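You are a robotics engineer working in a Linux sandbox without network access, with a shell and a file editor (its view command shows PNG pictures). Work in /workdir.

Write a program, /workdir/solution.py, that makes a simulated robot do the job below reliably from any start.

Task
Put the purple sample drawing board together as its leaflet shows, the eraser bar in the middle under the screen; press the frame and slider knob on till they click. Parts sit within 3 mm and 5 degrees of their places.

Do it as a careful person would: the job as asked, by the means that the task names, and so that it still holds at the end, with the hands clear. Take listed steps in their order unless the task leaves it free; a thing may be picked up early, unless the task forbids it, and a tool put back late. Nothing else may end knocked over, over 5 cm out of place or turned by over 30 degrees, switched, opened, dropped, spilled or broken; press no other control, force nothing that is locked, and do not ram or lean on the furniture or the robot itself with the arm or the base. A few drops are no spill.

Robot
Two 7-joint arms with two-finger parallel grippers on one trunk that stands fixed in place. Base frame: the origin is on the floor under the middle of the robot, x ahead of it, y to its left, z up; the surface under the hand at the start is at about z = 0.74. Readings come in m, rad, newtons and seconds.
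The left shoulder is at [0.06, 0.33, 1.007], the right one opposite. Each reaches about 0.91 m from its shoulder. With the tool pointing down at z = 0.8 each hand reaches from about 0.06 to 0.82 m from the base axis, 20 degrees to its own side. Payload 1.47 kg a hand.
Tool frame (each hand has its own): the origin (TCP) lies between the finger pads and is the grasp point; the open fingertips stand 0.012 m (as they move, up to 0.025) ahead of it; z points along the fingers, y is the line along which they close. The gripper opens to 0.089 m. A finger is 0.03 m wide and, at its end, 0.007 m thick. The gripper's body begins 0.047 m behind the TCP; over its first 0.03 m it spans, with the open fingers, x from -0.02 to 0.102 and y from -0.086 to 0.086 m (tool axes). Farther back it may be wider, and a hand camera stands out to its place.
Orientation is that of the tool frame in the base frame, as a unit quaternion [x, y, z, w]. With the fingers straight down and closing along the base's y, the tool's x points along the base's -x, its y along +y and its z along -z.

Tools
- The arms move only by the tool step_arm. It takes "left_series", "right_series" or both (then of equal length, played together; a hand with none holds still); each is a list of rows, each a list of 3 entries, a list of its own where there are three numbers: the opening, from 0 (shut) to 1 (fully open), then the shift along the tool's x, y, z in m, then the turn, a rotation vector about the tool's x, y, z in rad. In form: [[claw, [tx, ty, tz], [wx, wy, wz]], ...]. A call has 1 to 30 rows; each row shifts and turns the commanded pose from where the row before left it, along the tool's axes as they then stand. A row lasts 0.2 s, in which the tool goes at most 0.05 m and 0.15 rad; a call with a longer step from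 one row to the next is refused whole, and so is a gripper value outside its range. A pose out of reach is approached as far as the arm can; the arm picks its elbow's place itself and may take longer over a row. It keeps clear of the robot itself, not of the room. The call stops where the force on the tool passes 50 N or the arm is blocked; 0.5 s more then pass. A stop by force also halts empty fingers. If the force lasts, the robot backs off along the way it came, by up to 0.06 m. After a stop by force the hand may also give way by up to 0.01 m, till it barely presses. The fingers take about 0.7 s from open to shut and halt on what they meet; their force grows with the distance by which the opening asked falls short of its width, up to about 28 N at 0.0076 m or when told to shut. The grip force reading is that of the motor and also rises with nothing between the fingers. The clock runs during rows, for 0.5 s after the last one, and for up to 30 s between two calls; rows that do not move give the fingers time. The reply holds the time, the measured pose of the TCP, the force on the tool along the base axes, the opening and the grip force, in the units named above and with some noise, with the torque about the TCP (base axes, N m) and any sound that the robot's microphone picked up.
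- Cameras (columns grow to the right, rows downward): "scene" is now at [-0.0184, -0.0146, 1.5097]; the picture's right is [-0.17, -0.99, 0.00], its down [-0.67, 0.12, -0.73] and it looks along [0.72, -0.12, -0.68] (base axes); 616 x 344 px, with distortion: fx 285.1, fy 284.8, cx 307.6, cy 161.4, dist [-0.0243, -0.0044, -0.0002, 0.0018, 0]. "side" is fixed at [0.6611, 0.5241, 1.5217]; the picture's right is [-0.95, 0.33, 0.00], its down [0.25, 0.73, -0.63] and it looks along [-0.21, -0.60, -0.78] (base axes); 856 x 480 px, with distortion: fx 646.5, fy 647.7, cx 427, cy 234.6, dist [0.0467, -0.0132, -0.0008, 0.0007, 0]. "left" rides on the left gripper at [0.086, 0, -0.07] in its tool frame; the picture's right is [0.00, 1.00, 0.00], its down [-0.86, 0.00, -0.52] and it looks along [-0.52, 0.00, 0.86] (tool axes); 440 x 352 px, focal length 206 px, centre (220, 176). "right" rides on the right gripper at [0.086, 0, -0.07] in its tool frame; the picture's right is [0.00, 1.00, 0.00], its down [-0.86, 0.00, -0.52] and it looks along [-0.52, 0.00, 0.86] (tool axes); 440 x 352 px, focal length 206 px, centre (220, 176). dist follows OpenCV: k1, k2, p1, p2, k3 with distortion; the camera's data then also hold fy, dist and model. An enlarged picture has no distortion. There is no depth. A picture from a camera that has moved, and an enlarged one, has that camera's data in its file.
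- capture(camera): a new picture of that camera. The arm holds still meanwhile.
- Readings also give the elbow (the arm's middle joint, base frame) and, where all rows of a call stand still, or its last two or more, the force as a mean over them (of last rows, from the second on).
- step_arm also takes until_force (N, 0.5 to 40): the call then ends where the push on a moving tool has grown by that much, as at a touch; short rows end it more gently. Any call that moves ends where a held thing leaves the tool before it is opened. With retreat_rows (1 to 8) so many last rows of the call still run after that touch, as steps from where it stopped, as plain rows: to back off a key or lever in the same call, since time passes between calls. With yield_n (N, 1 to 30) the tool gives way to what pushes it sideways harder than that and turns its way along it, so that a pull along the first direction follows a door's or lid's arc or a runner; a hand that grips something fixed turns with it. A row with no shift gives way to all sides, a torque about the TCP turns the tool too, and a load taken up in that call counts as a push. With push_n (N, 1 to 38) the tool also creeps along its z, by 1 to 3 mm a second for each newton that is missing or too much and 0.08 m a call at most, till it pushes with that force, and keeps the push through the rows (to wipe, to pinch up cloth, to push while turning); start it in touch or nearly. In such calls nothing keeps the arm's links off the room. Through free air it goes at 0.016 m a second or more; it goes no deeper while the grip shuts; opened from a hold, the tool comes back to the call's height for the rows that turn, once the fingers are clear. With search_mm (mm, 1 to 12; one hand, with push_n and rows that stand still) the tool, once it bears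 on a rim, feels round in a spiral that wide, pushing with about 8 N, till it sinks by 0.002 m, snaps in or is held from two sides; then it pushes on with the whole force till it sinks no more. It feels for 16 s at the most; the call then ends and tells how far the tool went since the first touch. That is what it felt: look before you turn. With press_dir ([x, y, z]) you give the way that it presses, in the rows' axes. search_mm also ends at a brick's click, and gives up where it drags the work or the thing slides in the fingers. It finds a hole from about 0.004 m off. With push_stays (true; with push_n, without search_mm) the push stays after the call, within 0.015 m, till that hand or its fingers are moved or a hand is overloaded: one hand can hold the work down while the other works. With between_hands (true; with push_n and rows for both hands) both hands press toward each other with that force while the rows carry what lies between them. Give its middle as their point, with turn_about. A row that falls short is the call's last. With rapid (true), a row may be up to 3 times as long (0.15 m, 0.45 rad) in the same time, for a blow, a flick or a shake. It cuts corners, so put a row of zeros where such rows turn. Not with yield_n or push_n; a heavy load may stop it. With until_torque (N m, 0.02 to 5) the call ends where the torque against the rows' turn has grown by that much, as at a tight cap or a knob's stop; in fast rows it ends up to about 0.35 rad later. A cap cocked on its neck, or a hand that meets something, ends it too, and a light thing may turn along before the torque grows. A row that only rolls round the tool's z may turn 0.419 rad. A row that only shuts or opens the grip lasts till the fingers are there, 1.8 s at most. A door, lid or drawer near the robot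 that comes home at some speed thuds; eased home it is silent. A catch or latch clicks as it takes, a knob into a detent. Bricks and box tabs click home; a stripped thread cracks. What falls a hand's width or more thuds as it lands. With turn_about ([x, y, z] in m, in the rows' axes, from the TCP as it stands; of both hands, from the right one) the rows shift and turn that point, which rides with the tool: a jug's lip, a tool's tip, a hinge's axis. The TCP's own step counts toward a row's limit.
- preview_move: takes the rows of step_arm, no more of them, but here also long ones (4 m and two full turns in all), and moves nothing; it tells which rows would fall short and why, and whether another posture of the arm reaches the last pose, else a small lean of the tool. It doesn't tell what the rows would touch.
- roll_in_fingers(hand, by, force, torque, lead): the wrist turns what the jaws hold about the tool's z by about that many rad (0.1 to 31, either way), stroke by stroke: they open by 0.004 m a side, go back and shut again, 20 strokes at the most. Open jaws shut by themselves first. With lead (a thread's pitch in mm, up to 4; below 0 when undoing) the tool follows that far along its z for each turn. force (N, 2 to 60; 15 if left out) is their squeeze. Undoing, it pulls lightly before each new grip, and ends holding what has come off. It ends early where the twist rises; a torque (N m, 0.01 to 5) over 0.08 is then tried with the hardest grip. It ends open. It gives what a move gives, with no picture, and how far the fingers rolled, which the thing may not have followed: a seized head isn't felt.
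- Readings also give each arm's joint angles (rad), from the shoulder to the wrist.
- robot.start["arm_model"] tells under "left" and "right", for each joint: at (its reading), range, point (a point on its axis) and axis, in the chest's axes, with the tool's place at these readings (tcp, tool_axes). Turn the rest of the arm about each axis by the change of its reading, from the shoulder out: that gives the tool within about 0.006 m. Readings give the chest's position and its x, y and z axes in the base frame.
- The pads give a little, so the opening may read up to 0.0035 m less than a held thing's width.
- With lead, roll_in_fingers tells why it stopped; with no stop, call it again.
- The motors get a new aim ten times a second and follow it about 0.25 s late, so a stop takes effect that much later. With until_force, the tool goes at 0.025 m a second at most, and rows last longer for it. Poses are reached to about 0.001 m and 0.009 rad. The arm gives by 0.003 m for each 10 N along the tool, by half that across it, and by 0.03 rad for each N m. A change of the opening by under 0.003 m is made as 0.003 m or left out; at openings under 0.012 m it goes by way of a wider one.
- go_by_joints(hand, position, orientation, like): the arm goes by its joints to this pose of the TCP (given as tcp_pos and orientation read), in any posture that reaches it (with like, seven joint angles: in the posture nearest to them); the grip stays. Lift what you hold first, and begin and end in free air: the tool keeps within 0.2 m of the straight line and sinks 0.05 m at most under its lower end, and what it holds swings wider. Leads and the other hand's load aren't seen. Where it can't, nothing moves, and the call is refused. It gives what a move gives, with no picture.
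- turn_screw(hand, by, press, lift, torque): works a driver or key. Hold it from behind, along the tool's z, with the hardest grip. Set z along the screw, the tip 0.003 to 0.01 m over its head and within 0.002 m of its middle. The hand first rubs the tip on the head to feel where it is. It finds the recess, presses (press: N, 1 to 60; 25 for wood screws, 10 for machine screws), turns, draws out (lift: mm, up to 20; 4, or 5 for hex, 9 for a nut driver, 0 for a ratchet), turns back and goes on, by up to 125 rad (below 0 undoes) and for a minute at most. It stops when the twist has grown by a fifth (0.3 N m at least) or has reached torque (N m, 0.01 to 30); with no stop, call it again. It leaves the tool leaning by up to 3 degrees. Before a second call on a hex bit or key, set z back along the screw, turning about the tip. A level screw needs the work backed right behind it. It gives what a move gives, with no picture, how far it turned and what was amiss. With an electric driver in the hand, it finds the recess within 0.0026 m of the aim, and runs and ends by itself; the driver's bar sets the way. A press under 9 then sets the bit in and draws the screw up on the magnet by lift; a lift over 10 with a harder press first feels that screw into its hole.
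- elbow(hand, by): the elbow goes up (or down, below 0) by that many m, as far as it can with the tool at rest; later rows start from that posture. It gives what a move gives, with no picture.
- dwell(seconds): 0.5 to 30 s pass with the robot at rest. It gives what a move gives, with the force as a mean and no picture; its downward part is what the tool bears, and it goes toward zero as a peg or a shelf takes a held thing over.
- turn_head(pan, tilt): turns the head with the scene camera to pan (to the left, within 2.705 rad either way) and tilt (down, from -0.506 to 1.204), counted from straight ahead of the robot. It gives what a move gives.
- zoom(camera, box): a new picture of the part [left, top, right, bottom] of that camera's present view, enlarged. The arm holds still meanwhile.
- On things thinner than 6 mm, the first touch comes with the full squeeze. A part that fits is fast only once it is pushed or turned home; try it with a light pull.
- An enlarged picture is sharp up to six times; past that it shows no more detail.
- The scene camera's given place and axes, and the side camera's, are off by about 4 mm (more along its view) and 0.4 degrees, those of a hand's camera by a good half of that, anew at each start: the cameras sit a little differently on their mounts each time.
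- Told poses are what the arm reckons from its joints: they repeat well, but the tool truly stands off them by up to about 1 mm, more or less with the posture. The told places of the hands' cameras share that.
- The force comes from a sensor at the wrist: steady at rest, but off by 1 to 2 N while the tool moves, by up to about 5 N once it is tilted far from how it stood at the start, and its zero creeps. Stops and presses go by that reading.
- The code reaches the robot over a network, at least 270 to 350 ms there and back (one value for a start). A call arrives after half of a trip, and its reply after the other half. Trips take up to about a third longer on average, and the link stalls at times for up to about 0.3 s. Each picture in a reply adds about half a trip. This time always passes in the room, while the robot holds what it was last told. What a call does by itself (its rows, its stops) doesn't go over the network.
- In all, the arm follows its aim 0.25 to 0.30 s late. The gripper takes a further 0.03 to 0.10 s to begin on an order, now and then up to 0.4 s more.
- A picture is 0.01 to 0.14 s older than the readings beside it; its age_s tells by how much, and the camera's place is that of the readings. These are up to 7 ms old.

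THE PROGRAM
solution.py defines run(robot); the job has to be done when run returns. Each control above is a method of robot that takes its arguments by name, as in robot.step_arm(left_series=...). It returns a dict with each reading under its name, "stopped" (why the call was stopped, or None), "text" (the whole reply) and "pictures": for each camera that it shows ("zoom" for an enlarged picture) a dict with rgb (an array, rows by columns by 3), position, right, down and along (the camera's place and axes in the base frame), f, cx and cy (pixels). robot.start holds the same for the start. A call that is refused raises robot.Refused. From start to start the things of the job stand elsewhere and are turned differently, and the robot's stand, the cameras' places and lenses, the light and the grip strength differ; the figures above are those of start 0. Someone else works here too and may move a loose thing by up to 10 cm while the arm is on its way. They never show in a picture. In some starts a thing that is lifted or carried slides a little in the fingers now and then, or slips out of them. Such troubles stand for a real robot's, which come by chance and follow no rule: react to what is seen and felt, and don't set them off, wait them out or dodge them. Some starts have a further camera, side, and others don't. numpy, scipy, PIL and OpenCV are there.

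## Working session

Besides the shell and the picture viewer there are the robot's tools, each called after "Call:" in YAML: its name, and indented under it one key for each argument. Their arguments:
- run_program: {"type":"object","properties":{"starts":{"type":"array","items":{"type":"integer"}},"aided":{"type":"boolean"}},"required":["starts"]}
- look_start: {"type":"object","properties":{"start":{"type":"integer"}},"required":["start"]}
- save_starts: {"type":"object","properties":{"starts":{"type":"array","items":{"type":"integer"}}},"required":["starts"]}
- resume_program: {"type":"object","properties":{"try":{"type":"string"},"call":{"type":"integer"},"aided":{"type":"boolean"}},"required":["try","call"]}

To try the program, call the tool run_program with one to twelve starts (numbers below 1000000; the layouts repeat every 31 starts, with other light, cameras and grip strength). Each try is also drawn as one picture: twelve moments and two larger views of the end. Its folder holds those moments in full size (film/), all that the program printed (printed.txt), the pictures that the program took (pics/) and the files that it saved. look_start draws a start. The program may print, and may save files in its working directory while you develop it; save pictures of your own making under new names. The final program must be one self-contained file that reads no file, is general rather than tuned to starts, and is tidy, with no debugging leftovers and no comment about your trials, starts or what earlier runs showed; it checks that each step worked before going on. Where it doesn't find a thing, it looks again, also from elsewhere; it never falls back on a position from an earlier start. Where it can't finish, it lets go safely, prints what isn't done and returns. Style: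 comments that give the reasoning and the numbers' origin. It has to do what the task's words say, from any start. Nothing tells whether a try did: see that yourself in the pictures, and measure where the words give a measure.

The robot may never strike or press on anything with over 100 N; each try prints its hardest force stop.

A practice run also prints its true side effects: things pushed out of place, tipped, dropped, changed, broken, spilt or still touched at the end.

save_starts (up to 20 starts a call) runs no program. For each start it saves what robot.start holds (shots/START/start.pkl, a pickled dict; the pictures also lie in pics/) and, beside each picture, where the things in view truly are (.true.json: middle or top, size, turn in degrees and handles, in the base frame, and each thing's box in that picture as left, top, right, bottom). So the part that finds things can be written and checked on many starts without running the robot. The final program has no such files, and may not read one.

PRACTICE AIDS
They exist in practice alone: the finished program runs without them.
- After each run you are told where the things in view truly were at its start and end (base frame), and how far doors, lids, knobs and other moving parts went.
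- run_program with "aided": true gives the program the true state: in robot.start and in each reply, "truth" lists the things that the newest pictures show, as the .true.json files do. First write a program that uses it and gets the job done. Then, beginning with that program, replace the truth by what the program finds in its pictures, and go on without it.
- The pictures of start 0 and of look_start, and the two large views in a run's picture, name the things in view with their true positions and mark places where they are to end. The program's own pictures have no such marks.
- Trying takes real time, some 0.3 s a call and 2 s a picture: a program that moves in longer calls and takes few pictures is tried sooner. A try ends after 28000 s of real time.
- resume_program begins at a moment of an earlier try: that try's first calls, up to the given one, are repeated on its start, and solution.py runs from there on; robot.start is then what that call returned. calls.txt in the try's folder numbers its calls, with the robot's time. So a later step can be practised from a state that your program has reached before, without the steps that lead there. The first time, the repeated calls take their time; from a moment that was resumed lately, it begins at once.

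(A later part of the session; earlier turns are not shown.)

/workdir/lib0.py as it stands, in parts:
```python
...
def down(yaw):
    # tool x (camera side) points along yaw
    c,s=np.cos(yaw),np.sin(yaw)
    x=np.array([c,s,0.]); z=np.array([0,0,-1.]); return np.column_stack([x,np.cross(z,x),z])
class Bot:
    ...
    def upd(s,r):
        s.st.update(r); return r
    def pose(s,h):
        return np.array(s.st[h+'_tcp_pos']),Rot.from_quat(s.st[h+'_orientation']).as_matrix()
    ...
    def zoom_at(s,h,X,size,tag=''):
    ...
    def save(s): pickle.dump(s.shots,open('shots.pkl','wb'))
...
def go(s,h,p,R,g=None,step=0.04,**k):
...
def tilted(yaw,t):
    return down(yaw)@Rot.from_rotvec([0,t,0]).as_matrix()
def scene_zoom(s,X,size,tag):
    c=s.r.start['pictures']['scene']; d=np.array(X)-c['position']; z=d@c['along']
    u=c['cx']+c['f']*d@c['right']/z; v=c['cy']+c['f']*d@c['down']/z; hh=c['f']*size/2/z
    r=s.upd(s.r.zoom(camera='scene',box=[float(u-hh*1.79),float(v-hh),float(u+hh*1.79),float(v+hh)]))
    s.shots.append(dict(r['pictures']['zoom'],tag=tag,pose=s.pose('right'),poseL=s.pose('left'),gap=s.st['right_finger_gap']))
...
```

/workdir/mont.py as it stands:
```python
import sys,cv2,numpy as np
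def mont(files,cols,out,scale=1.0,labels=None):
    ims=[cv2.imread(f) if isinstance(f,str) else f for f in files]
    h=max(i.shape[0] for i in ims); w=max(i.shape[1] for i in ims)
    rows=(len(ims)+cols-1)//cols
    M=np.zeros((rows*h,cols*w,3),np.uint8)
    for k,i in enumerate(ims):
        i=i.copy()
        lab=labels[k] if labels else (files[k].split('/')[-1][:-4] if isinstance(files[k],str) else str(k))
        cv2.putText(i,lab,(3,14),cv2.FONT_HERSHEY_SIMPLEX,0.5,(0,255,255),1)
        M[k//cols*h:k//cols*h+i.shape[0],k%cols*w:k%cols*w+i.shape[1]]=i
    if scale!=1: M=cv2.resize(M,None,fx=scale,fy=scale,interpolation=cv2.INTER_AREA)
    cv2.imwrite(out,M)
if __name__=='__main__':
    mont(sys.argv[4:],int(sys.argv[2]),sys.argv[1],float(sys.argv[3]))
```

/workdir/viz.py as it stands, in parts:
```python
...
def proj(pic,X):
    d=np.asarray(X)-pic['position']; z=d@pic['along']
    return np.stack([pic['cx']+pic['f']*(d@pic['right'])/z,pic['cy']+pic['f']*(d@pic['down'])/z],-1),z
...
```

```bash
cd /workdir; grep -E "^touch" runs/008_start0/printed.txt; grep -E "^go" runs/008_start0/printed.txt | head -4 | cut -c1-200; python3 - <<'E'
from viz import *
from mont import mont
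S=pickle.load(open('runs/008_start0/shots.pkl','rb'))
ims=[]
for s in S:
    p,R=s['pose']; res=0.0004
    a=np.arange(-0.11,0.13,res); zz=np.arange(-0.16,0.04,res)
    ax=R[:,0] if s['tag']=='side' else R[:,1]
    X=p+a[None,:,None]*ax+zz[:,None,None]*R[:,2]
    uv,_=proj(s,X); uv=(uv-.5).astype(np.float32)
    im=cv2.remap(s['rgb'],uv[...,0],uv[...,1],cv2.INTER_CUBIC)[...,::-1]
    im=(255*(im/255.)**0.6).astype(np.uint8).copy()
    for g in range(-100,130,20):
        u=int((g/1e3+.11)/res); cv2.line(im,(u,490),(u,500),(0,255,255)); cv2.putText(im,str(g),(u-10,485),0,.35,(0,0,255))
    for g in range(-160,40,10):
        v=int((g/1e3+.16)/res); cv2.line(im,(0,v),(8,v),(0,255,255)); cv2.putText(im,str(g),(10,v+4),0,.35,(0,0,255))
    ims.append(im)
mont(ims,3,'tmp/m.png',labels=[f"   {s['tag']} {s['gap']}" for s in S])
E
```

```text
touch 1.0 [0.4203, -0.2007, 0.7523] 0.0883 [-0.5, 0.3, 1.3]
touch 0.7 [0.4201, -0.1996, 0.7602] 0.0624 [-0.2, 0.2, 0.0]
touch 0.3 [0.4207, -0.1992, 0.7648] 0.0264 [0.0, 0.2, 0.3]
touch 0.15 [0.4206, -0.1995, 0.765] 0.0137 [-0.2, 0.2, 0.1]
touch 0.0 [0.4205, -0.1994, 0.764] 0.0 [1.3, -0.2, 2.7]
touch tilt 0.35 [0.4203, -0.2005, 0.7685] 0.0127 [-0.1, 0.2, 0.1] [-0.03, -0.03, 0.01]
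touch tilt -0.35 [0.4196, -0.2, 0.7688] 0.0127 [1.0, -0.5, 2.4] [-0.02, -0.04, 0.0]
go right [ 0.42  -0.2    0.745] err [ 0.3 -0.7  7.3] [-0.     0.004 -0.001] stopped in row 26 (right hand): the force on the tool changed by as much as was asked; the commanded pose now lies on the ro
go right [ 0.42  -0.2    0.745] err [ 0.1  0.4 15.2] [ 0.     0.    -0.001] stopped in row 17 (right hand): the force on the tool changed by as much as was asked; the commanded pose now lies on the ro
go right [ 0.42  -0.2    0.745] err [ 0.7  0.8 19.8] [ 0.     0.    -0.001] stopped in row 1 (right hand): the force on the tool changed by as much as was asked; the commanded pose now lies on the row
go right [ 0.42  -0.2    0.745] err [ 0.6  0.5 20. ] [ 0.001 -0.002 -0.001] stopped in row 11 (right hand): the force on the tool changed by as much as was asked; the commanded pose now lies on the ro
```

View /workdir/tmp/m.png

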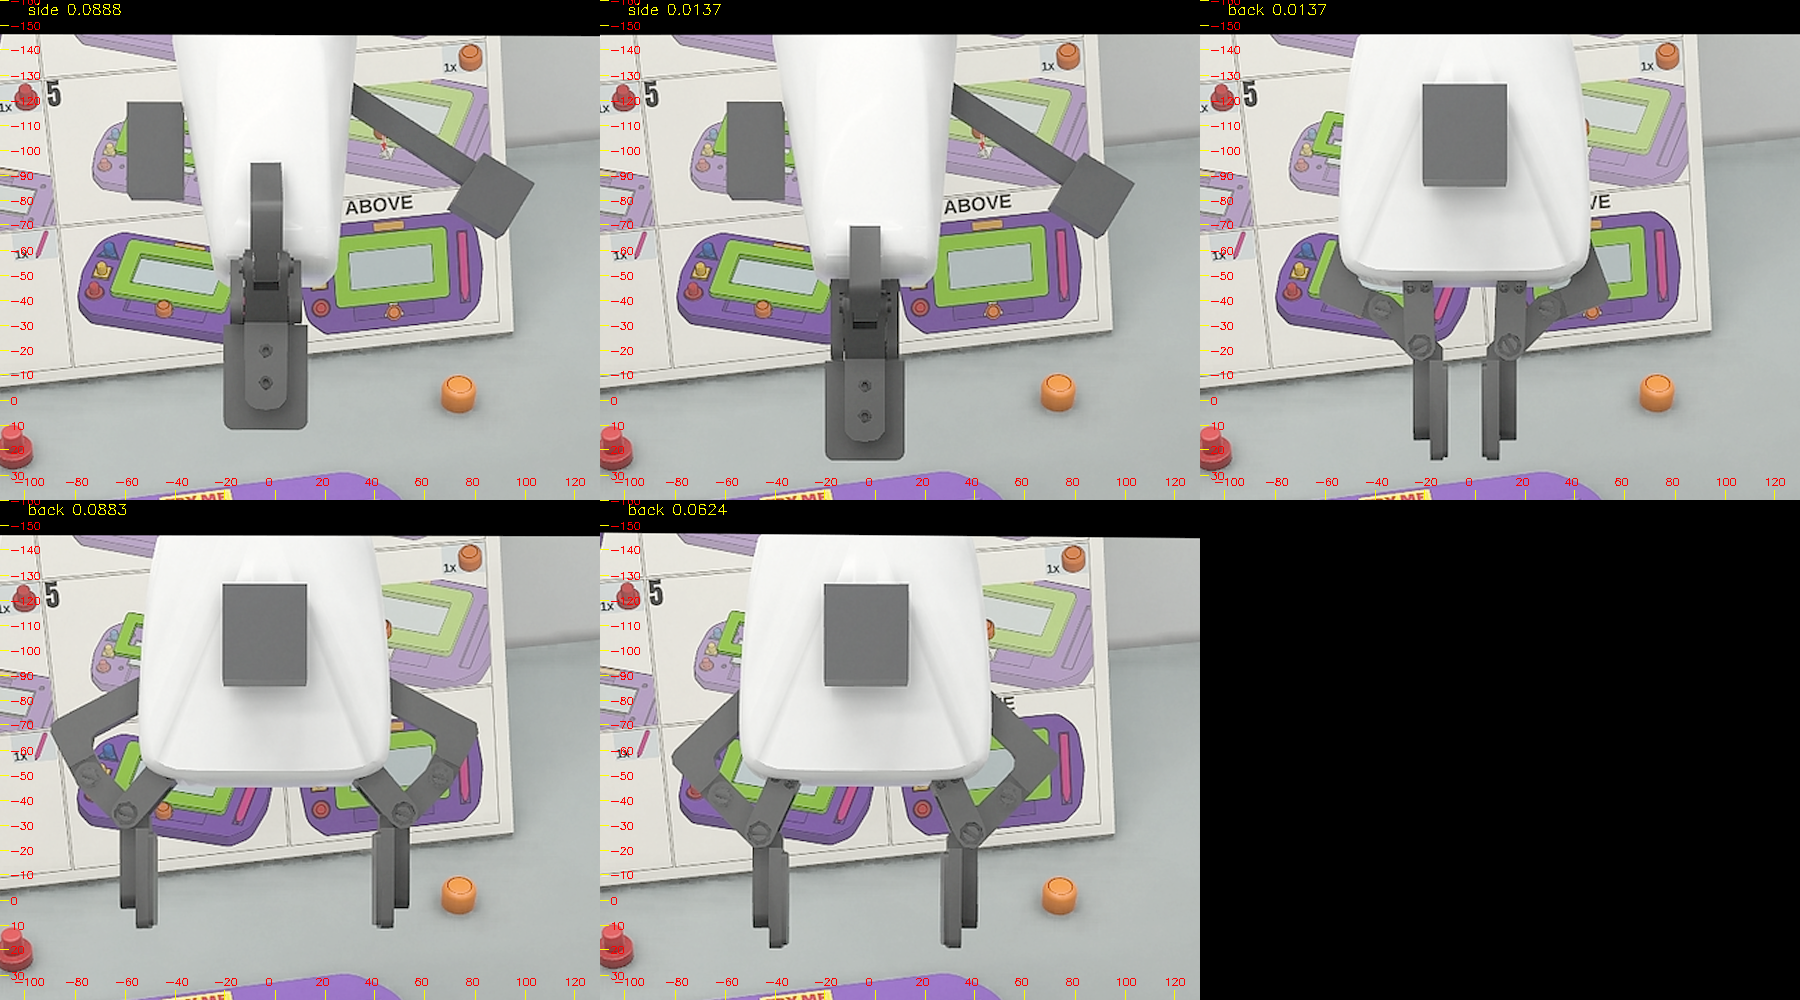

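```bash
cd /workdir
cat > exp.py <<'E'
def tip(g): return 0.012+np.sqrt(.055**2-(.035465-(.0888-g)/2)**2)-.042039
def run(robot):
    b=Bot(robot)
    T={t['name']:t for t in robot.start['truth']}
    def view(h,name,size,yaw,up,off,t=0.,extra=()):
        C=np.array(T[name]['centre'])
        y=np.radians(yaw); e=np.array([np.cos(y),np.sin(y),0])
        b.go(h,C+off*e+[0,0,up],tilted(y,t))
        if extra:
            a=np.radians(T[name]['yaw']); ex=np.array([np.cos(a),np.sin(a),0])
            for d in extra: b.zoom_at(h,C+d*ex,size,name)
        else: b.zoom_at(h,C,size,name)
    def grasp(h,name,yaw,w,ztip,d=(0,0),xoff=0.):
        C=np.array(T[name]['centre']); a=np.radians(T[name]['yaw']); y=a+np.radians(yaw)
        P=C+Rot.from_rotvec([0,0,a]).apply([d[0],d[1],0])-xoff*np.array([np.cos(y),np.sin(y),0]); P[2]=ztip+tip(w)
        b.go(h,P+[0,0,0.05],down(y),g=(w+0.012)/0.0888); b.go(h,P+[0,0,0.004],down(y)); b.go(h,P,down(y))
        r=b.go(h,P,down(y),g=0.); print('grasp',name,r[h+'_finger_gap'],r[h+'_gripper_force'],r[h+'_contact_force'],np.round((b.pose(h)[0]-P)*1e3,1))
        size=max(T[name]['size'])*1.25+0.01
        b.zoom_at(h,C,size,'held '+name)
        b.go(h,P+[0,0,0.03],down(y)); r=b.upd(robot.dwell(seconds=1)); print('  lifted',r[h+'_finger_gap'],r[h+'_contact_force'],r[h+'_wrist_torque'])
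        b.zoom_at(h,C+[0,0,0.03],size,'held '+name)
        if name in('screen frame','slider knob'):
            Q=np.array([0.45,-0.05,0.93]); b.go(h,[P[0],P[1],0.9],down(y)); b.go(h,Q,tilted(np.pi/2,0)); 
            R=Rot.from_rotvec([0,1.9,0]).as_matrix()@down(np.pi/2); b.go(h,Q+[0,0,0.1],R); 
            b.scene_zoom(Q+[0,0,0.1]+R@[0,0,0.02],size,'under '+name)
            b.go(h,Q,down(np.pi/2)); b.go(h,[P[0],P[1],0.9],down(y)); b.go(h,P+[0,0,0.01],down(y))
        b.go(h,P,down(y),step=0.005); b.go(h,P,down(y),g=(w+0.012)/0.0888); b.go(h,P+[0,0,0.07],down(y),g=1)
    b.go('right',[0.40,-0.45,1.0],down(np.pi*0.7))
    for h,o in (('left',1),('right',-1)):
        for yaw,up,off in ((0,0.13,-0.04),(-90*o,0.13,-0.04),(-150*o,0.25,-0.05),(90*o,0.13,-0.04),(0,0.065,-0.02),(-90*o,0.065,-0.0),(-170*o,0.065,0.0)):
            view(h,'drawing board case',0.15,yaw,up,off,extra=(-0.06,0.06))
        if h=='left':
            for yaw,up,off in ((0,0.06,-0.02),(-90,0.06,0.02),(-170,0.06,-0.02),(90,0.05,0.03)): view(h,'eraser bar',0.10,yaw,up,off)
            for yaw,up,off in ((0,0.06,-0.06),(-100,0.04,0.02),(110,0.05,0.0)): view(h,'square shape stamp',0.04,yaw,up,off)
            for yaw,up,off in ((0,0.06,-0.06),(-170,0.05,0.02),(90,0.05,0.0)): view(h,'drawing stylus',0.10,yaw,up,off)
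            for yaw,up,off in ((-170,0.08,0.0),(-90,0.07,-0.02),(90,0.07,0.0)): view(h,'screen panel',0.13,yaw,up,off)
            grasp(h,'screen panel',90,0.058,0.7565)
            grasp(h,'drawing stylus',0,0.011,0.758)
            grasp(h,'eraser bar',90,0.012,0.7412)
            grasp(h,'square shape stamp',0,0.013,0.752,xoff=0.007)
            b.go('left',[0.40,0.45,1.0],down(np.pi*1.3))
    h='right'
    for yaw,up,off in ((0,0.10,-0.05),(90,0.09,-0.02),(180,0.09,0.0),(-90,0.06,0.03)): view(h,'screen frame',0.17,yaw,up,off)
    for yaw,up,off in ((0,0.06,-0.06),(-100,0.04,0.02),(110,0.05,0.0)): view(h,'triangle shape stamp',0.04,yaw,up,off)
    for yaw,up,off in ((170,0.06,-0.0),(-90,0.04,0.02),(100,0.05,-0.06)): view(h,'slider knob',0.04,yaw,up,off)
    grasp(h,'slider knob',40,0.021,0.745,xoff=0.007)
    grasp(h,'triangle shape stamp',0,0.013,0.752,xoff=0.0)
    grasp(h,'screen frame',180,0.022,0.7495,d=(0,0.036))
    b.save()
E
cat lib0.py exp.py > solution.py
```

```text
(no output)
```

Call:
run_program:
  starts: [0]
  aided: true

```text
start 0: the program ran to its end; ended at 373 s after 190 calls; force stops 1, the hardest at 50 N; side effects: none; picture: runs/009_start0/film.png
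truly, at the start (base frame, m): drawing board case middle [0.607, -0.09, 0.75], turned -90.0 degrees; eraser bar middle [0.501, 0.092, 0.752], turned 170.0 degrees; screen panel middle [0.726, 0.113, 0.76], turned -91.0 degrees; round shape stamp middle [0.74, 0.009, 0.751], turned 97.0 degrees; square shape stamp middle [0.509, 0.221, 0.751], turned 46.0 degrees; triangle shape stamp middle [0.48, -0.154, 0.751], turned -101.0 degrees; drawing stylus middle [0.565, 0.115, 0.761], turned -91.0 degrees; screen frame middle [0.534, -0.29, 0.748], turned -176.0 degrees; slider knob middle [0.743, -0.26, 0.747], turned 93.0 degrees; capital a sign letter middle [0.575, 0.295, 0.765], turned 170.0 degrees; parts rest middle [0.656, 0.114, 0.75], turned -91.0 degrees; capital h sign letter middle [0.56, 0.38, 0.765], turned -78.0 degrees; capital h sign letter middle [0.66, 0.27, 0.765], turned -82.0 degrees; capital b sign letter middle [0.645, 0.345, 0.765], turned -110.0 degrees; drawing board leaflet middle [0.892, -0.1, 0.873], turned -90.0 degrees; capital t sign letter middle [0.555, 0.47, 0.765], turned -125.0 degrees
truly, at the end (base frame, m): drawing board case middle [0.607, -0.09, 0.75], turned -90.0 degrees; eraser bar middle [0.501, 0.093, 0.752], turned 170.0 degrees; screen panel middle [0.727, 0.108, 0.76], turned -91.0 degrees; round shape stamp middle [0.74, 0.009, 0.751], turned 97.0 degrees; square shape stamp middle [0.509, 0.221, 0.751], turned 45.0 degrees; triangle shape stamp middle [0.484, -0.155, 0.751], turned -101.0 degrees; drawing stylus middle [0.564, 0.116, 0.761], turned -91.0 degrees; screen frame middle [0.532, -0.277, 0.748], turned -177.0 degrees; slider knob middle [0.744, -0.26, 0.747], turned 88.0 degrees; capital t sign letter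 middle [0.555, 0.47, 0.765], turned -125.0 degrees; capital h sign letter middle [0.56, 0.38, 0.765], turned -78.0 degrees; ring case middle [0.44, -0.595, 0.753], turned -80.0 degrees; capital r sign letter middle [0.55, 0.57, 0.765], turned -30.0 degrees; capital a sign letter middle [0.575, 0.295, 0.765], turned 170.0 degrees; capital b sign letter middle [0.645, 0.345, 0.765], turned -110.0 degrees; capital y sign letter middle [0.555, 0.67, 0.765], turned 10.0 degrees
truly, parts that move: pink birthday box left side turns from 90 (shut) to 0 (open) degrees: -0 at the start, -0 to -0 on the way, -0 at the end; pink birthday box left front ear turns from 90 (shut) to 0 (open) degrees: -0 at the start, -0 to -0 on the way, -0 at the end; pink birthday box left back ear turns from 90 (shut) to 0 (open) degrees: 0 at the start, 0 to 0 on the way, 0 at the end; pink birthday box left lid wing turns from 90 (shut) to 0 (open) degrees: 0 at the start, 0 to 0 on the way, 0 at the end
go left [ 0.6503 -0.065   1.    ] err [-15.6   5.9 -40.9] [-0.003 -0.003  0.352] None F [0.0, -0.1, -0.1] gap 0.0888
go left [0.726  0.113  0.7777] err [ 0.7 -0.9  3.9] [ 0.002 -0.004 -0.003] None F [0.0, 0.1, 5.5] gap 0.0703
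go left [0.726  0.113  0.7777] err [2.3 0.5 9.7] [-0.002  0.     0.005] stopped in row 1 (left hand): the force on the tool passed its limit at 50 N (the readings are from after the stop); the commanded pose is now the measured one F [0.1, -0.2, 1.0] gap 0.0
grasp screen panel 0.0 22.5 [0.1, -0.2, 1.0] [2.3 0.5 9.7]
  lifted 0.0 [0.2, 0.0, -0.1] [0.0, 0.05, 0.02]
go left [0.726  0.113  0.7777] err [ 1.9 -0.6  9.6] [-0.004 -0.008  0.005] None F [-3.0, 1.0, 12.1] gap 0.0
go left [0.726  0.113  0.8477] err [-2.4 -0.2 -7.6] [ 0.002  0.01  -0.003] None F [-0.3, -0.3, 0.3] gap 0.0888
grasp drawing stylus 0.0108 28.0 [-0.4, -0.5, 2.3] [ 0.7 -0.4  0.5]
  lifted 0.0108 [-0.1, 0.1, -0.1] [-0.03, 0.01, 0.01]
grasp eraser bar 0.012 27.4 [-0.2, -0.2, 0.2] [0.3 0.  0.1]
  lifted 0.012 [0.1, -0.5, -0.3] [0.06, 0.03, 0.0]
grasp square shape stamp 0.0124 27.9 [-0.4, 0.0, 0.4] [ 0.1  0.1 -0.2]
  lifted 0.0124 [-0.1, 0.1, 0.1] [-0.02, 0.0, 0.01]
grasp slider knob 0.0204 28.1 [-0.4, 0.3, -0.2] [-0.1  0.1  0.3]
  lifted 0.0204 [-0.4, 0.4, -0.2] [-0.04, -0.08, -0.01]
go right [ 0.45 -0.05  1.03] err [ -1.   -0.3 -39.6] [ 0.    -0.757  0.002] None F [-0.9, 0.0, -0.4] gap 0.0204
go right [ 0.7478 -0.2651  0.7699] err [ 0.6 -0.5  4.5] [-0.003 -0.003 -0.001] None F [-2.0, 0.6, 7.6] gap 0.0204
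go right [ 0.7478 -0.2651  0.7699] err [-1.  -0.4 -5.7] [-0.002  0.005 -0.001] None F [-0.8, 0.4, 0.9] gap 0.0331
grasp triangle shape stamp 0.0124 27.5 [-0.2, 0.0, 0.5] [-0.2  0.1 -0. ]
  lifted 0.0124 [-0.3, 0.2, -0.4] [-0.02, -0.06, -0.03]
grasp screen frame 0.0221 27.7 [-0.4, 0.2, 3.3] [-0.1  0.1  0.7]
  lifted 0.0221 [-0.3, 0.2, -0.8] [-0.03, -0.08, 0.0]
go right [ 0.45 -0.05  1.03] err [ -0.2  -1.2 -39.3] [ 0.005 -0.76  -0.002] None F [-0.8, -0.4, -0.8] gap 0.0221
go right [ 0.5365 -0.3259  0.7844] err [-1.3  0.6  0.1] [ 0.002  0.004 -0.002] stopped in row 3 (right hand): the held thing left the tool; the commanded pose is now the measured one F [-0.3, 0.1, -0.2] gap 0.0
go right [ 0.5365 -0.3259  0.7744] err [0.3 0.2 5.8] [ 0.006  0.002 -0.002] None F [-5.4, 1.6, 12.5] gap 0.0
go right [ 0.5365 -0.3259  0.8444] err [-1.  -0.7 -3.8] [-0.002 -0.004  0.006] None F [0.1, 0.1, -0.5] gap 0.0888
```

```bash
cd /workdir; python3 -c "
from viz import *
from mont import mont
S=pickle.load(open('runs/009_start0/shots.pkl','rb'))
S=[s for s in S if s['tag'][:4] in ('held','unde') and 'panel' not in s['tag']]
ims=[s['rgb'][...,::-1] for s in S]
ims=[i[:, 88:528] if i.shape[1]>440 else i for i in ims]
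mont(ims,4,'tmp/m.png',labels=[str(i)+s['tag'] for i,s in enumerate(S)])
"
```

```text
(no output)
```

View /workdir/tmp/m.png

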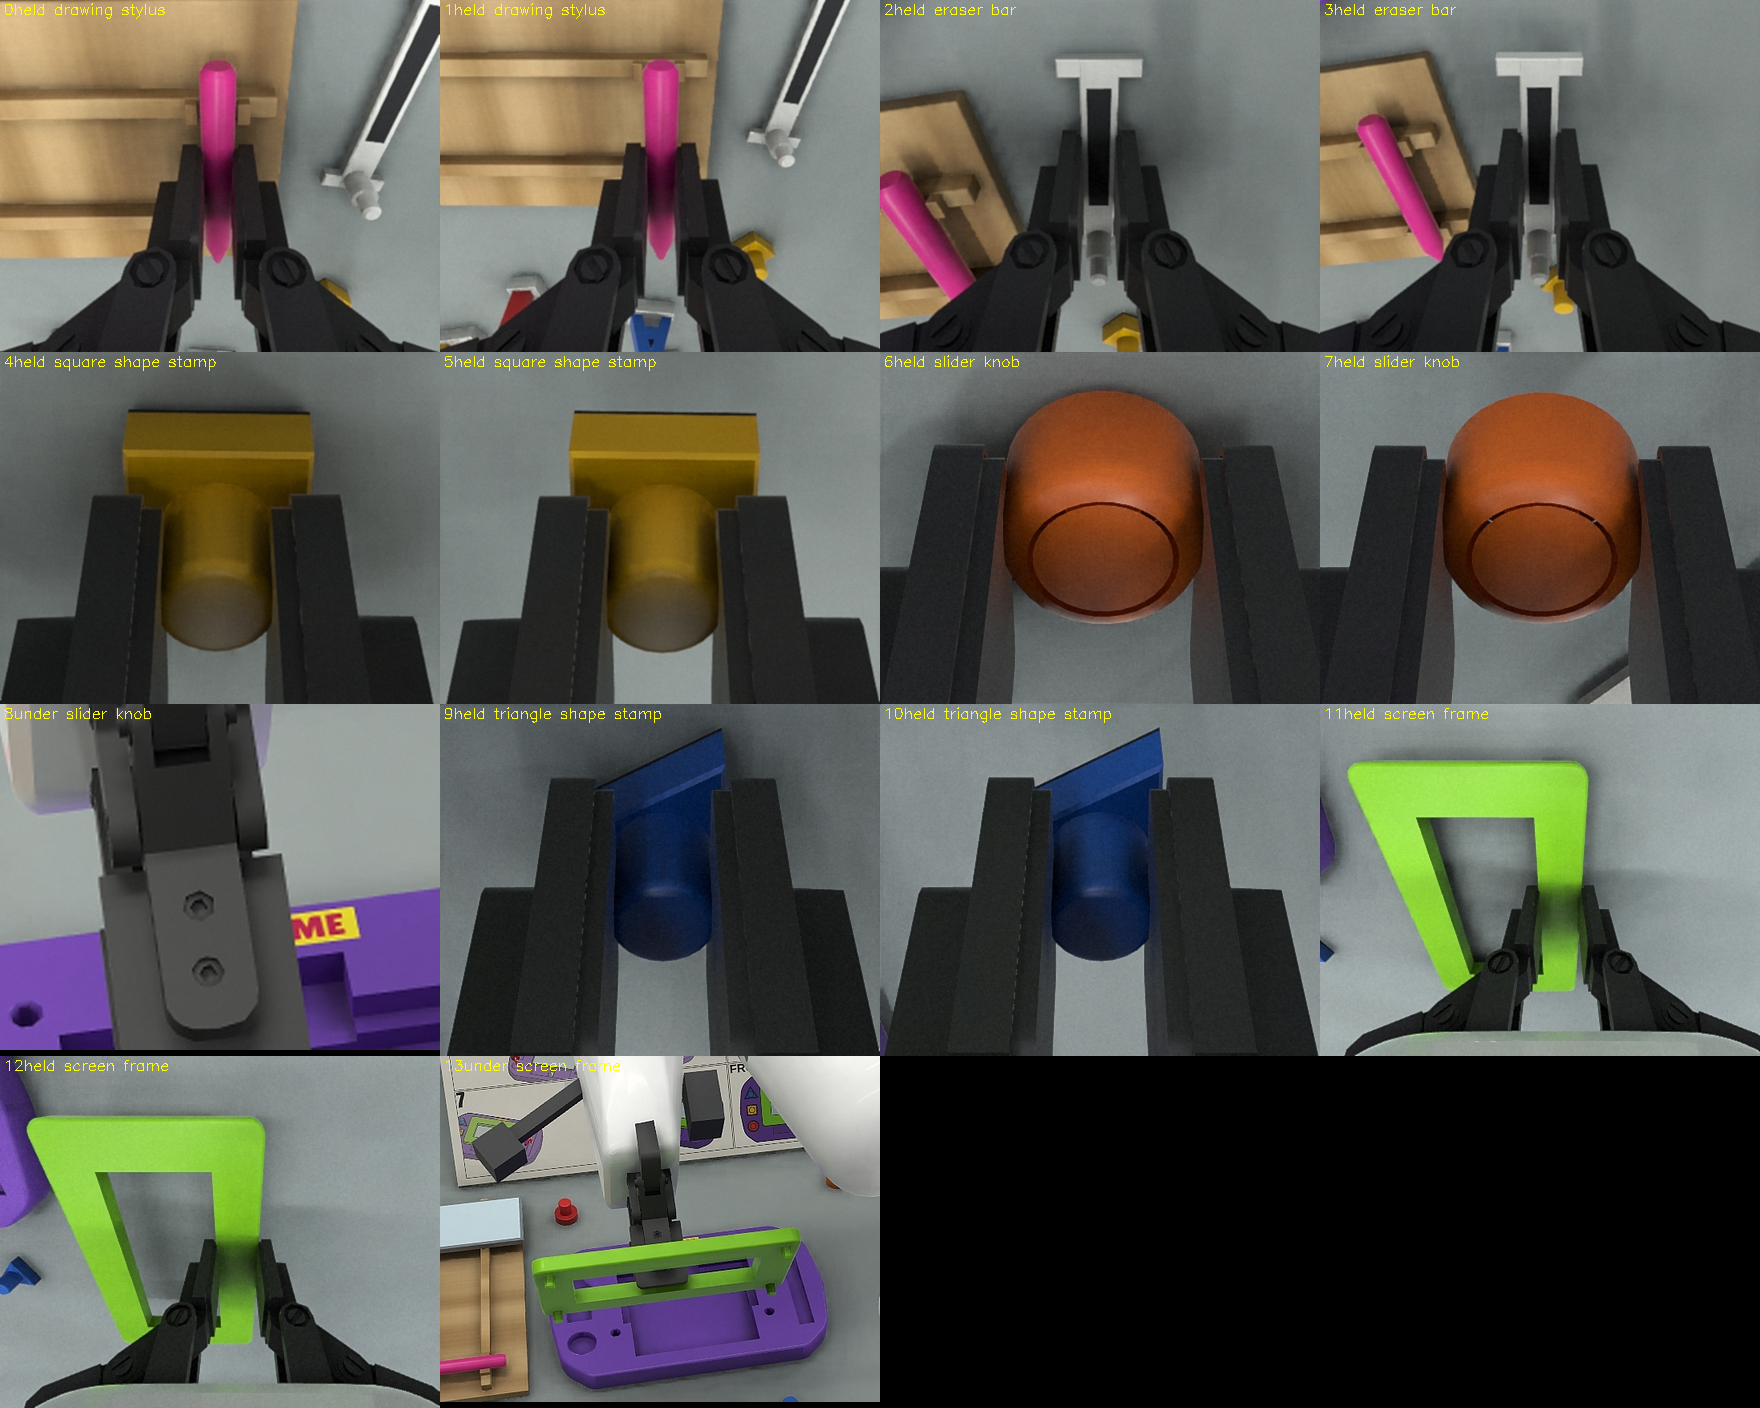

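```bash
cd /workdir
mkdir -p src; cat > src/a_geom.py <<'E'
import itertools

import cv2
import numpy as np
from scipy.spatial.transform import Rotation

MM = 1e-3
UP = np.array([0.0, 0.0, 1.0])


# ---------------------------------------------------------------------------------------------
# Poses (4 x 4 matrices)
# ---------------------------------------------------------------------------------------------

def turn(vector):
    return cv2.Rodrigues(np.asarray(vector, float))[0]


def turn_vector(R):
    return Rotation.from_matrix(R[:3, :3]).as_rotvec()


def pose(position=(0, 0, 0), R=None, yaw=0.0):
    T = np.eye(4)
    T[:3, :3] = turn(UP * yaw) if R is None else R
    T[:3, 3] = position
    return T


def inverse(T):
    return pose(-T[:3, :3].T @ T[:3, 3], T[:3, :3].T)


def carry(T, points):
    return np.asarray(points, float) @ T[:3, :3].T + T[:3, 3]


def shifted(T, shift):
    return pose(T[:3, 3] + shift, T[:3, :3])


def nudged(T, step):
    """T shifted by step[:3] and turned by step[3:] about its own origin, both in the outer axes."""
    return pose(T[:3, 3] + step[:3], turn(step[3:]) @ T[:3, :3])


def offset(T, reference):
    """The step that nudges reference into T."""
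    return np.r_[T[:3, 3] - reference[:3, 3], turn_vector(T[:3, :3] @ reference[:3, :3].T)]


def yaw_of(T):
    return np.arctan2(T[1, 0], T[0, 0])


def tilt_of(T):
    return np.arccos(np.clip(T[2, 2], -1, 1))


def wrap(angle):
    return (angle + np.pi) % (2 * np.pi) - np.pi
E
cat > tmp/fitcore.py <<'E'
def rectangle(x0, x1, y0, y1):
    return np.array([(x0, y0), (x1, y0), (x1, y1), (x0, y1)], float)

def circle(radius, centre=(0, 0), corners=32, phase=0.0):
    a = phase + np.arange(corners) * 2 * np.pi / corners
    return np.column_stack([np.cos(a), np.sin(a)]) * radius + centre

def at_height(outline, z):
    return np.column_stack([outline, np.full(len(outline), z)])

def prism(outline, z0, z1):
    return np.vstack([at_height(outline, z0), at_height(outline, z1)])

def lathe(profile, centre=(0, 0)):
    return np.vstack([at_height(circle(r, centre), z) for r, z in profile])

def rounded(radius, z0, z1, low, high):
    a = np.linspace(0, np.pi / 2, 4)
    return ([(radius - low * (1 - np.sin(t)), z0 + low * (1 - np.cos(t))) for t in a]
            + [(radius - high * (1 - np.sin(t)), z1 - high * (1 - np.cos(t))) for t in a])

def loop(points):
    return np.stack([points, np.roll(points, -1, 0)], 1)

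class View:
    def __init__(self, picture, fix=np.eye(4)):
        self.rgb = cv2.GaussianBlur(picture["rgb"].astype(np.float32), (0, 0), 0.7)
        axes = np.column_stack([picture[k] for k in ("right", "down", "along")])
        self.told = pose(picture["position"], Rotation.from_matrix(axes).as_matrix())
        self.camera = self.told @ fix
        self.f = picture["f"]
        self.centre = np.array([picture["cx"], picture["cy"]]) - 0.5
        self.size = np.array(self.rgb.shape[1::-1])
    def project(self, points, camera=None):
        p = carry(inverse(self.camera if camera is None else camera), points)
        return self.centre + self.f * p[..., :2] / np.maximum(p[..., 2:], 1e-3)
    def sample(self, image, uv):
        uv = uv.astype(np.float32)
        return cv2.remap(image, uv[..., 0], uv[..., 1], cv2.INTER_LINEAR, borderMode=cv2.BORDER_REPLICATE)
    def cover(self, solids, grow=0):
        mask = np.zeros(self.rgb.shape[:2], np.uint8)
        for s in solids:
            hull = cv2.convexHull(np.round(np.clip(self.project(s), -2e4, 2e4) * 16).astype(np.int32))
            cv2.fillConvexPoly(mask, hull, 1, shift=4)
        return cv2.dilate(mask, np.ones((2 * grow + 1,) * 2, np.uint8)) if grow else mask

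def tip_reach(g): return 0.012+np.sqrt(.055**2-(.035465-(.0888-g)/2)**2)-.042039
def finger_solids(gap):
    t=tip_reach(gap)/MM; h=gap/2/MM; out=[]
    for s in (1,-1):
        out+= [prism(rectangle(-15.5,15.5,s*h,s*(h+7)),t-40,t),prism(rectangle(-8,8,s*(h+7),s*(h+13)),t-45,t-8),
               np.vstack([at_height(rectangle(-14,14,s*(h+2),s*(h+20)),t-39),at_height(rectangle(-14,14,s*(h+2),s*(h+42)),t-62),at_height(rectangle(-14,14,s*12,s*(h+42)),-60)])]
    out.append(prism(rectangle(-24,24,-50,50),-60,-46))
    return [o*MM for o in out]
E
cat > measure.py <<'E'
# offline measuring of dimensions by bundle adjustment
import pickle,sys
exec(open('src/a_geom.py').read()); exec(open('tmp/fitcore.py').read())
from scipy.optimize import least_squares
def load(run,tags):
    out=[]
    for s in pickle.load(open(f'runs/{run}/shots.pkl','rb')):
        if s['tag'] in tags:
            v=View(s); v.hand=s['hand']; v.tool=pose(*s['pose']); v.gap=s['gap']; v.key=(run,s['hand'])+tuple(np.round(s['pose'][0],3))+tuple(np.round(s['pose'][1][:2,0],1)); v.run=run; out.append(v)
    return out
def flat(model):
    solids,lines=model
    V=np.vstack(list(solids)+[l.reshape(-1,3) for l in lines.values()])*MM
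    return V
def samples(v,T,model,step=5,posts=()):
    solids,lines=model; V=flat(model); W=carry(T,V); uv=v.project(W); I=[];names=[]
    fm=v.cover([carry(v.tool,s) for s in finger_solids(v.gap)],int(2.5*MM*v.f/0.11))
    k=0; out=[]
    def add(i,j,name,mask,outline):
        d=uv[j]-uv[i]; L=np.linalg.norm(d)
        if L<1e-6: return
        n=int(L/step+np.random.rand()); 
        if n==0: return
        t=(np.arange(n)+.5)/n
        if L>20: t=t[(t*L>3)&((1-t)*L>3)]
        N=np.array([d[1],-d[0]])/L
        for a in t:
            p=v.project(W[i]*(1-a)+W[j]*a); q=np.round(p+N*2.5*outline).astype(int)
            if (p<6).any() or (p>v.size-7).any() or fm[q[1],q[0]] or (mask is not None and mask[q[1],q[0]]): continue
            out.append((i,j,a,p[0],p[1],N[0],N[1])); names.append(name)
    allm=v.cover([carry(T,s*MM) for s in solids]) if solids else None
    for si,s in enumerate(solids):
        h=cv2.convexHull(uv[k:k+len(s)].astype(np.float32),returnPoints=False)[:,0]+k
        for i,j in zip(h,np.roll(h,-1)): add(i,j,f'sil{si}',allm,1)
        k+=len(s)
    pm=v.cover([carry(T,solids[i]*MM) for i in posts],3) if posts else None
    for name,l in lines.items():
        for e in range(len(l)): add(k+2*e,k+2*e+1,f'{name}{e}' if len(l)<=8 else name,pm,0)
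        k+=2*len(l)
    return np.array(out).reshape(-1,7),np.array(names)
def match(v,S,L):
    s=np.arange(-L-1,L+1.01,0.5); P=S[:,3:5];N=S[:,5:7]; Tn=N[:,::-1]*[1,-1]
    prof=sum(v.sample(v.rgb,P[:,None]+s[None,:,None]*N[:,None]+o*Tn[:,None]) for o in (-1.5,0,1.5))/3
    g=np.linalg.norm(prof[:,2:]-prof[:,:-2],axis=2); s=s[1:-1]
    pk=np.zeros_like(g,bool); pk[:,1:-1]=(g[:,1:-1]>=g[:,:-2])&(g[:,1:-1]>g[:,2:])
    k=np.argmax(g*pk*np.exp(-0.5*(s/L)**2),1).clip(1,len(s)-2); r=np.arange(len(k))
    a,b,c=g[r,k-1],g[r,k],g[r,k+1]
    d=s[k]+0.25*(a-c)/np.minimum(a-2*b+c,-1e-6)
    return d,(b>4)&pk[r,k]
def adjust(views,build,dims,free,T0,fix,fit_fix,Ls=(16,8,4,2.5,2.5),posts=(),pv=(0.0004,0.001),zsig=2e-4,tsig=5e-4,report=True):
    keys=sorted({v.key for v in views}); fk=sorted({(v.run,v.hand) for v in views}); runs=sorted({v.run for v in views})
    nf=len(free); x=np.zeros(nf+6*(len(runs)+len(fk)+len(keys)))
    sig=np.r_[np.full(nf,3.),np.tile([.01,.01,zsig,tsig,tsig,.1],len(runs)),np.tile([.003]*3+[.005]*3 if fit_fix else [1e-6]*6,len(fk)),np.tile([pv[0]]*3+[pv[1]]*3,len(keys))]
    def unpack(x):
        x=x*sig; d=dict(dims); 
        for i,n in enumerate(free): d[n]=dims[n]+x[i]
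        B=x[nf:].reshape(-1,6)
        T={r:nudged(T0[r],B[i]) for i,r in enumerate(runs)}
        F={k:nudged(fix.get(k,np.eye(4)),B[len(runs)+i]) for i,k in enumerate(fk)}
        cams=[nudged(v.told@F[v.run,v.hand],B[len(runs)+len(fk)+keys.index(v.key)]) for v in views]
        return d,T,F,cams,B[len(runs)+len(fk):]
    for it,L in enumerate(Ls):
        d,T,F,cams,_=unpack(x); M=build(d); data=[]
        for v,c in zip(views,cams):
            v.camera=c; S,names=samples(v,T[v.run],M,posts=posts)
            if len(S)==0: data.append((S,names,S[:,:2])); continue
            o,ok=match(v,S,L); S=S[ok]; data.append((S,names[ok],S[:,3:5]+o[ok,None]*S[:,5:7]))
        def raw(x):
            d,T,F,cams,_=unpack(x); V=flat(build(d)); r=[]
            for v,c,(S,_,m) in zip(views,cams,data):
                X=V[S[:,0].astype(int)]*(1-S[:,2:3])+V[S[:,1].astype(int)]*S[:,2:3]
                r.append(((v.project(carry(T[v.run],X),c)-m)*S[:,5:7]).sum(1))
            return np.concatenate(r)
        r=raw(x); J=np.stack([(raw(x+1e-3*e)-r)/1e-3 for e in np.eye(len(x))],1)
        if it<1: J[:,:nf]=0
        dx=np.zeros(len(x))
        for k in range(12):
            c=max(L/5,0.5)*(3 if k<3 else 1); w=1/(1+((r+J@dx)/c)**2)**2/(1.5*max(1,L/4))**2
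            dx=-np.linalg.solve(J.T@(J*w[:,None])+np.eye(len(x)),J.T@(w*r)+x)
        x=x+dx
    d,T,F,cams,PV=unpack(x); r=raw(x)
    for v,c in zip(views,cams): v.camera=c
    if report:
        print('n',len(r),'median',np.median(abs(r)).round(3),'in',(abs(r)<1).mean().round(2),'pose dev mm/mrad',(PV.std(0)*1e3).round(2))
        print({n:round(float(d[n]),2) for n in free})
        for k in T: print(k,(T[k][:3,3]*1e3).round(2),np.degrees(yaw_of(T[k])).round(2),np.degrees(tilt_of(T[k])).round(2))
        if fit_fix:
            for k in F: print(k,(offset(F[k],np.eye(4))*1e3).round(2))
    return d,T,F
def overlay(v,T,model,posts=(),up=2):
    im=cv2.resize(np.clip(v.rgb,0,255).astype(np.uint8)[...,::-1],None,fx=up,fy=up,interpolation=cv2.INTER_CUBIC)
    S,_=samples(v,T,model,posts=posts)
    for p in S[:,3:5]: cv2.circle(im,tuple(np.round(((p+.5)*up-.5)*16).astype(int)),12,(0,255,0),-1,shift=4)
    return im
E
cat > m_case.py <<'E'
from measure import *
D=dict(wx=53,wy0=-58.5,rx=59.5,ry0=-21.5,ry1=37.5,nx=15,ny=53,sx0=90,sx1=103.7,sy0=-48.5,sy1=47.3,qx0=-107.3,qx1=-84.7,qy0=-12,qy1=10.7,ox=-95.8,oy=-36,orad=12.5,
 tx=-95.8,ty=33.5,tr=17,hx=67.2,hy0=-30,hy1=46.3,hr=4.3,kx=20.2,ky0=57.5,ky1=68.7,kz=20.2,kc=0,oy_=72,lz=13,wy1=31.5,fz=4,wy00=-58.5)
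def build(d):
    globals().update(d)
    z=20
    well=np.array([(nx,ny),(-nx,ny),(-nx,ry1),(-rx,ry1),(-rx,ry0),(-wx,ry0),(-wx,wy0),(wx,wy0),(wx,ry0),(rx,ry0),(rx,ry1),(nx,ry1)])
    L=dict(well=loop(at_height(well,z)),slot=loop(at_height(rectangle(sx0,sx1,sy0,sy1),z)),sq=loop(at_height(rectangle(qx0,qx1,qy0,qy1),z)),
      ro=loop(at_height(circle(orad,(ox,oy),16),z)),tr=loop(at_height(circle(tr,(tx,ty),3,np.pi/2),z)),st=loop(at_height(rectangle(kc-kx,kc+kx,ky0,ky1),kz)))
    for i,c in enumerate([(hx,hy0),(hx,hy1),(-hx,hy0),(-hx,hy1)]): L[f'h{i}']=loop(at_height(circle(hr,c,8),z))
    return [],L
if __name__=='__main__':
    V=load('009_start0',['drawing board case'])+load('005_start0',['case'])
    for v in V: v.run='0'
    T0={'0':pose([0.607,-0.09,0.74],yaw=-np.pi/2)}
    free=[k for k in D if k not in('wy0','oy_','lz','wy1','fz','wy00')]
    d,T,F=adjust(V,build,D,free,T0,{},True,Ls=(24,16,8,4,2.5,2.5))
    pickle.dump((d,T,F),open('tmp/case.pkl','wb'))
    from mont import mont
    mont([overlay(V[i],T['0'],build(d)) for i in (10,11)],2,'tmp/m.png')
E
time python3 m_case.py
```

```text
n 13531 median 0.117 in 0.96 pose dev mm/mrad [0.45 0.24 0.18 0.37 0.54 0.3 ]
{'wx': 52.89, 'rx': 59.39, 'ry0': -21.97, 'ry1': 36.81, 'nx': 14.91, 'ny': 52.29, 'sx0': 89.09, 'sx1': 102.89, 'sy0': -48.88, 'sy1': 45.29, 'qx0': -105.84, 'qx1': -84.63, 'qy0': -12.87, 'qy1': 9.74, 'ox': -95.92, 'oy': -36.55, 'orad': 12.5, 'tx': -94.71, 'ty': 31.57, 'tr': 15.98, 'hx': 66.99, 'hy0': -30.57, 'hy1': 45.38, 'hr': 4.57, 'kx': 20.07, 'ky0': 56.28, 'ky1': 67.47, 'kz': 20.21, 'kc': -0.01}
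0 [607.63 -90.66 739.99] -89.95 0.04
('0', 'left') [ 0.17 -2.77 -1.13 -0.58  1.75  0.31]
('0', 'right') [-0.46  1.01 -1.3   1.41  2.27 -0.54]
real	0m18.892s
user	0m20.439s
sys	0m0.470s
```

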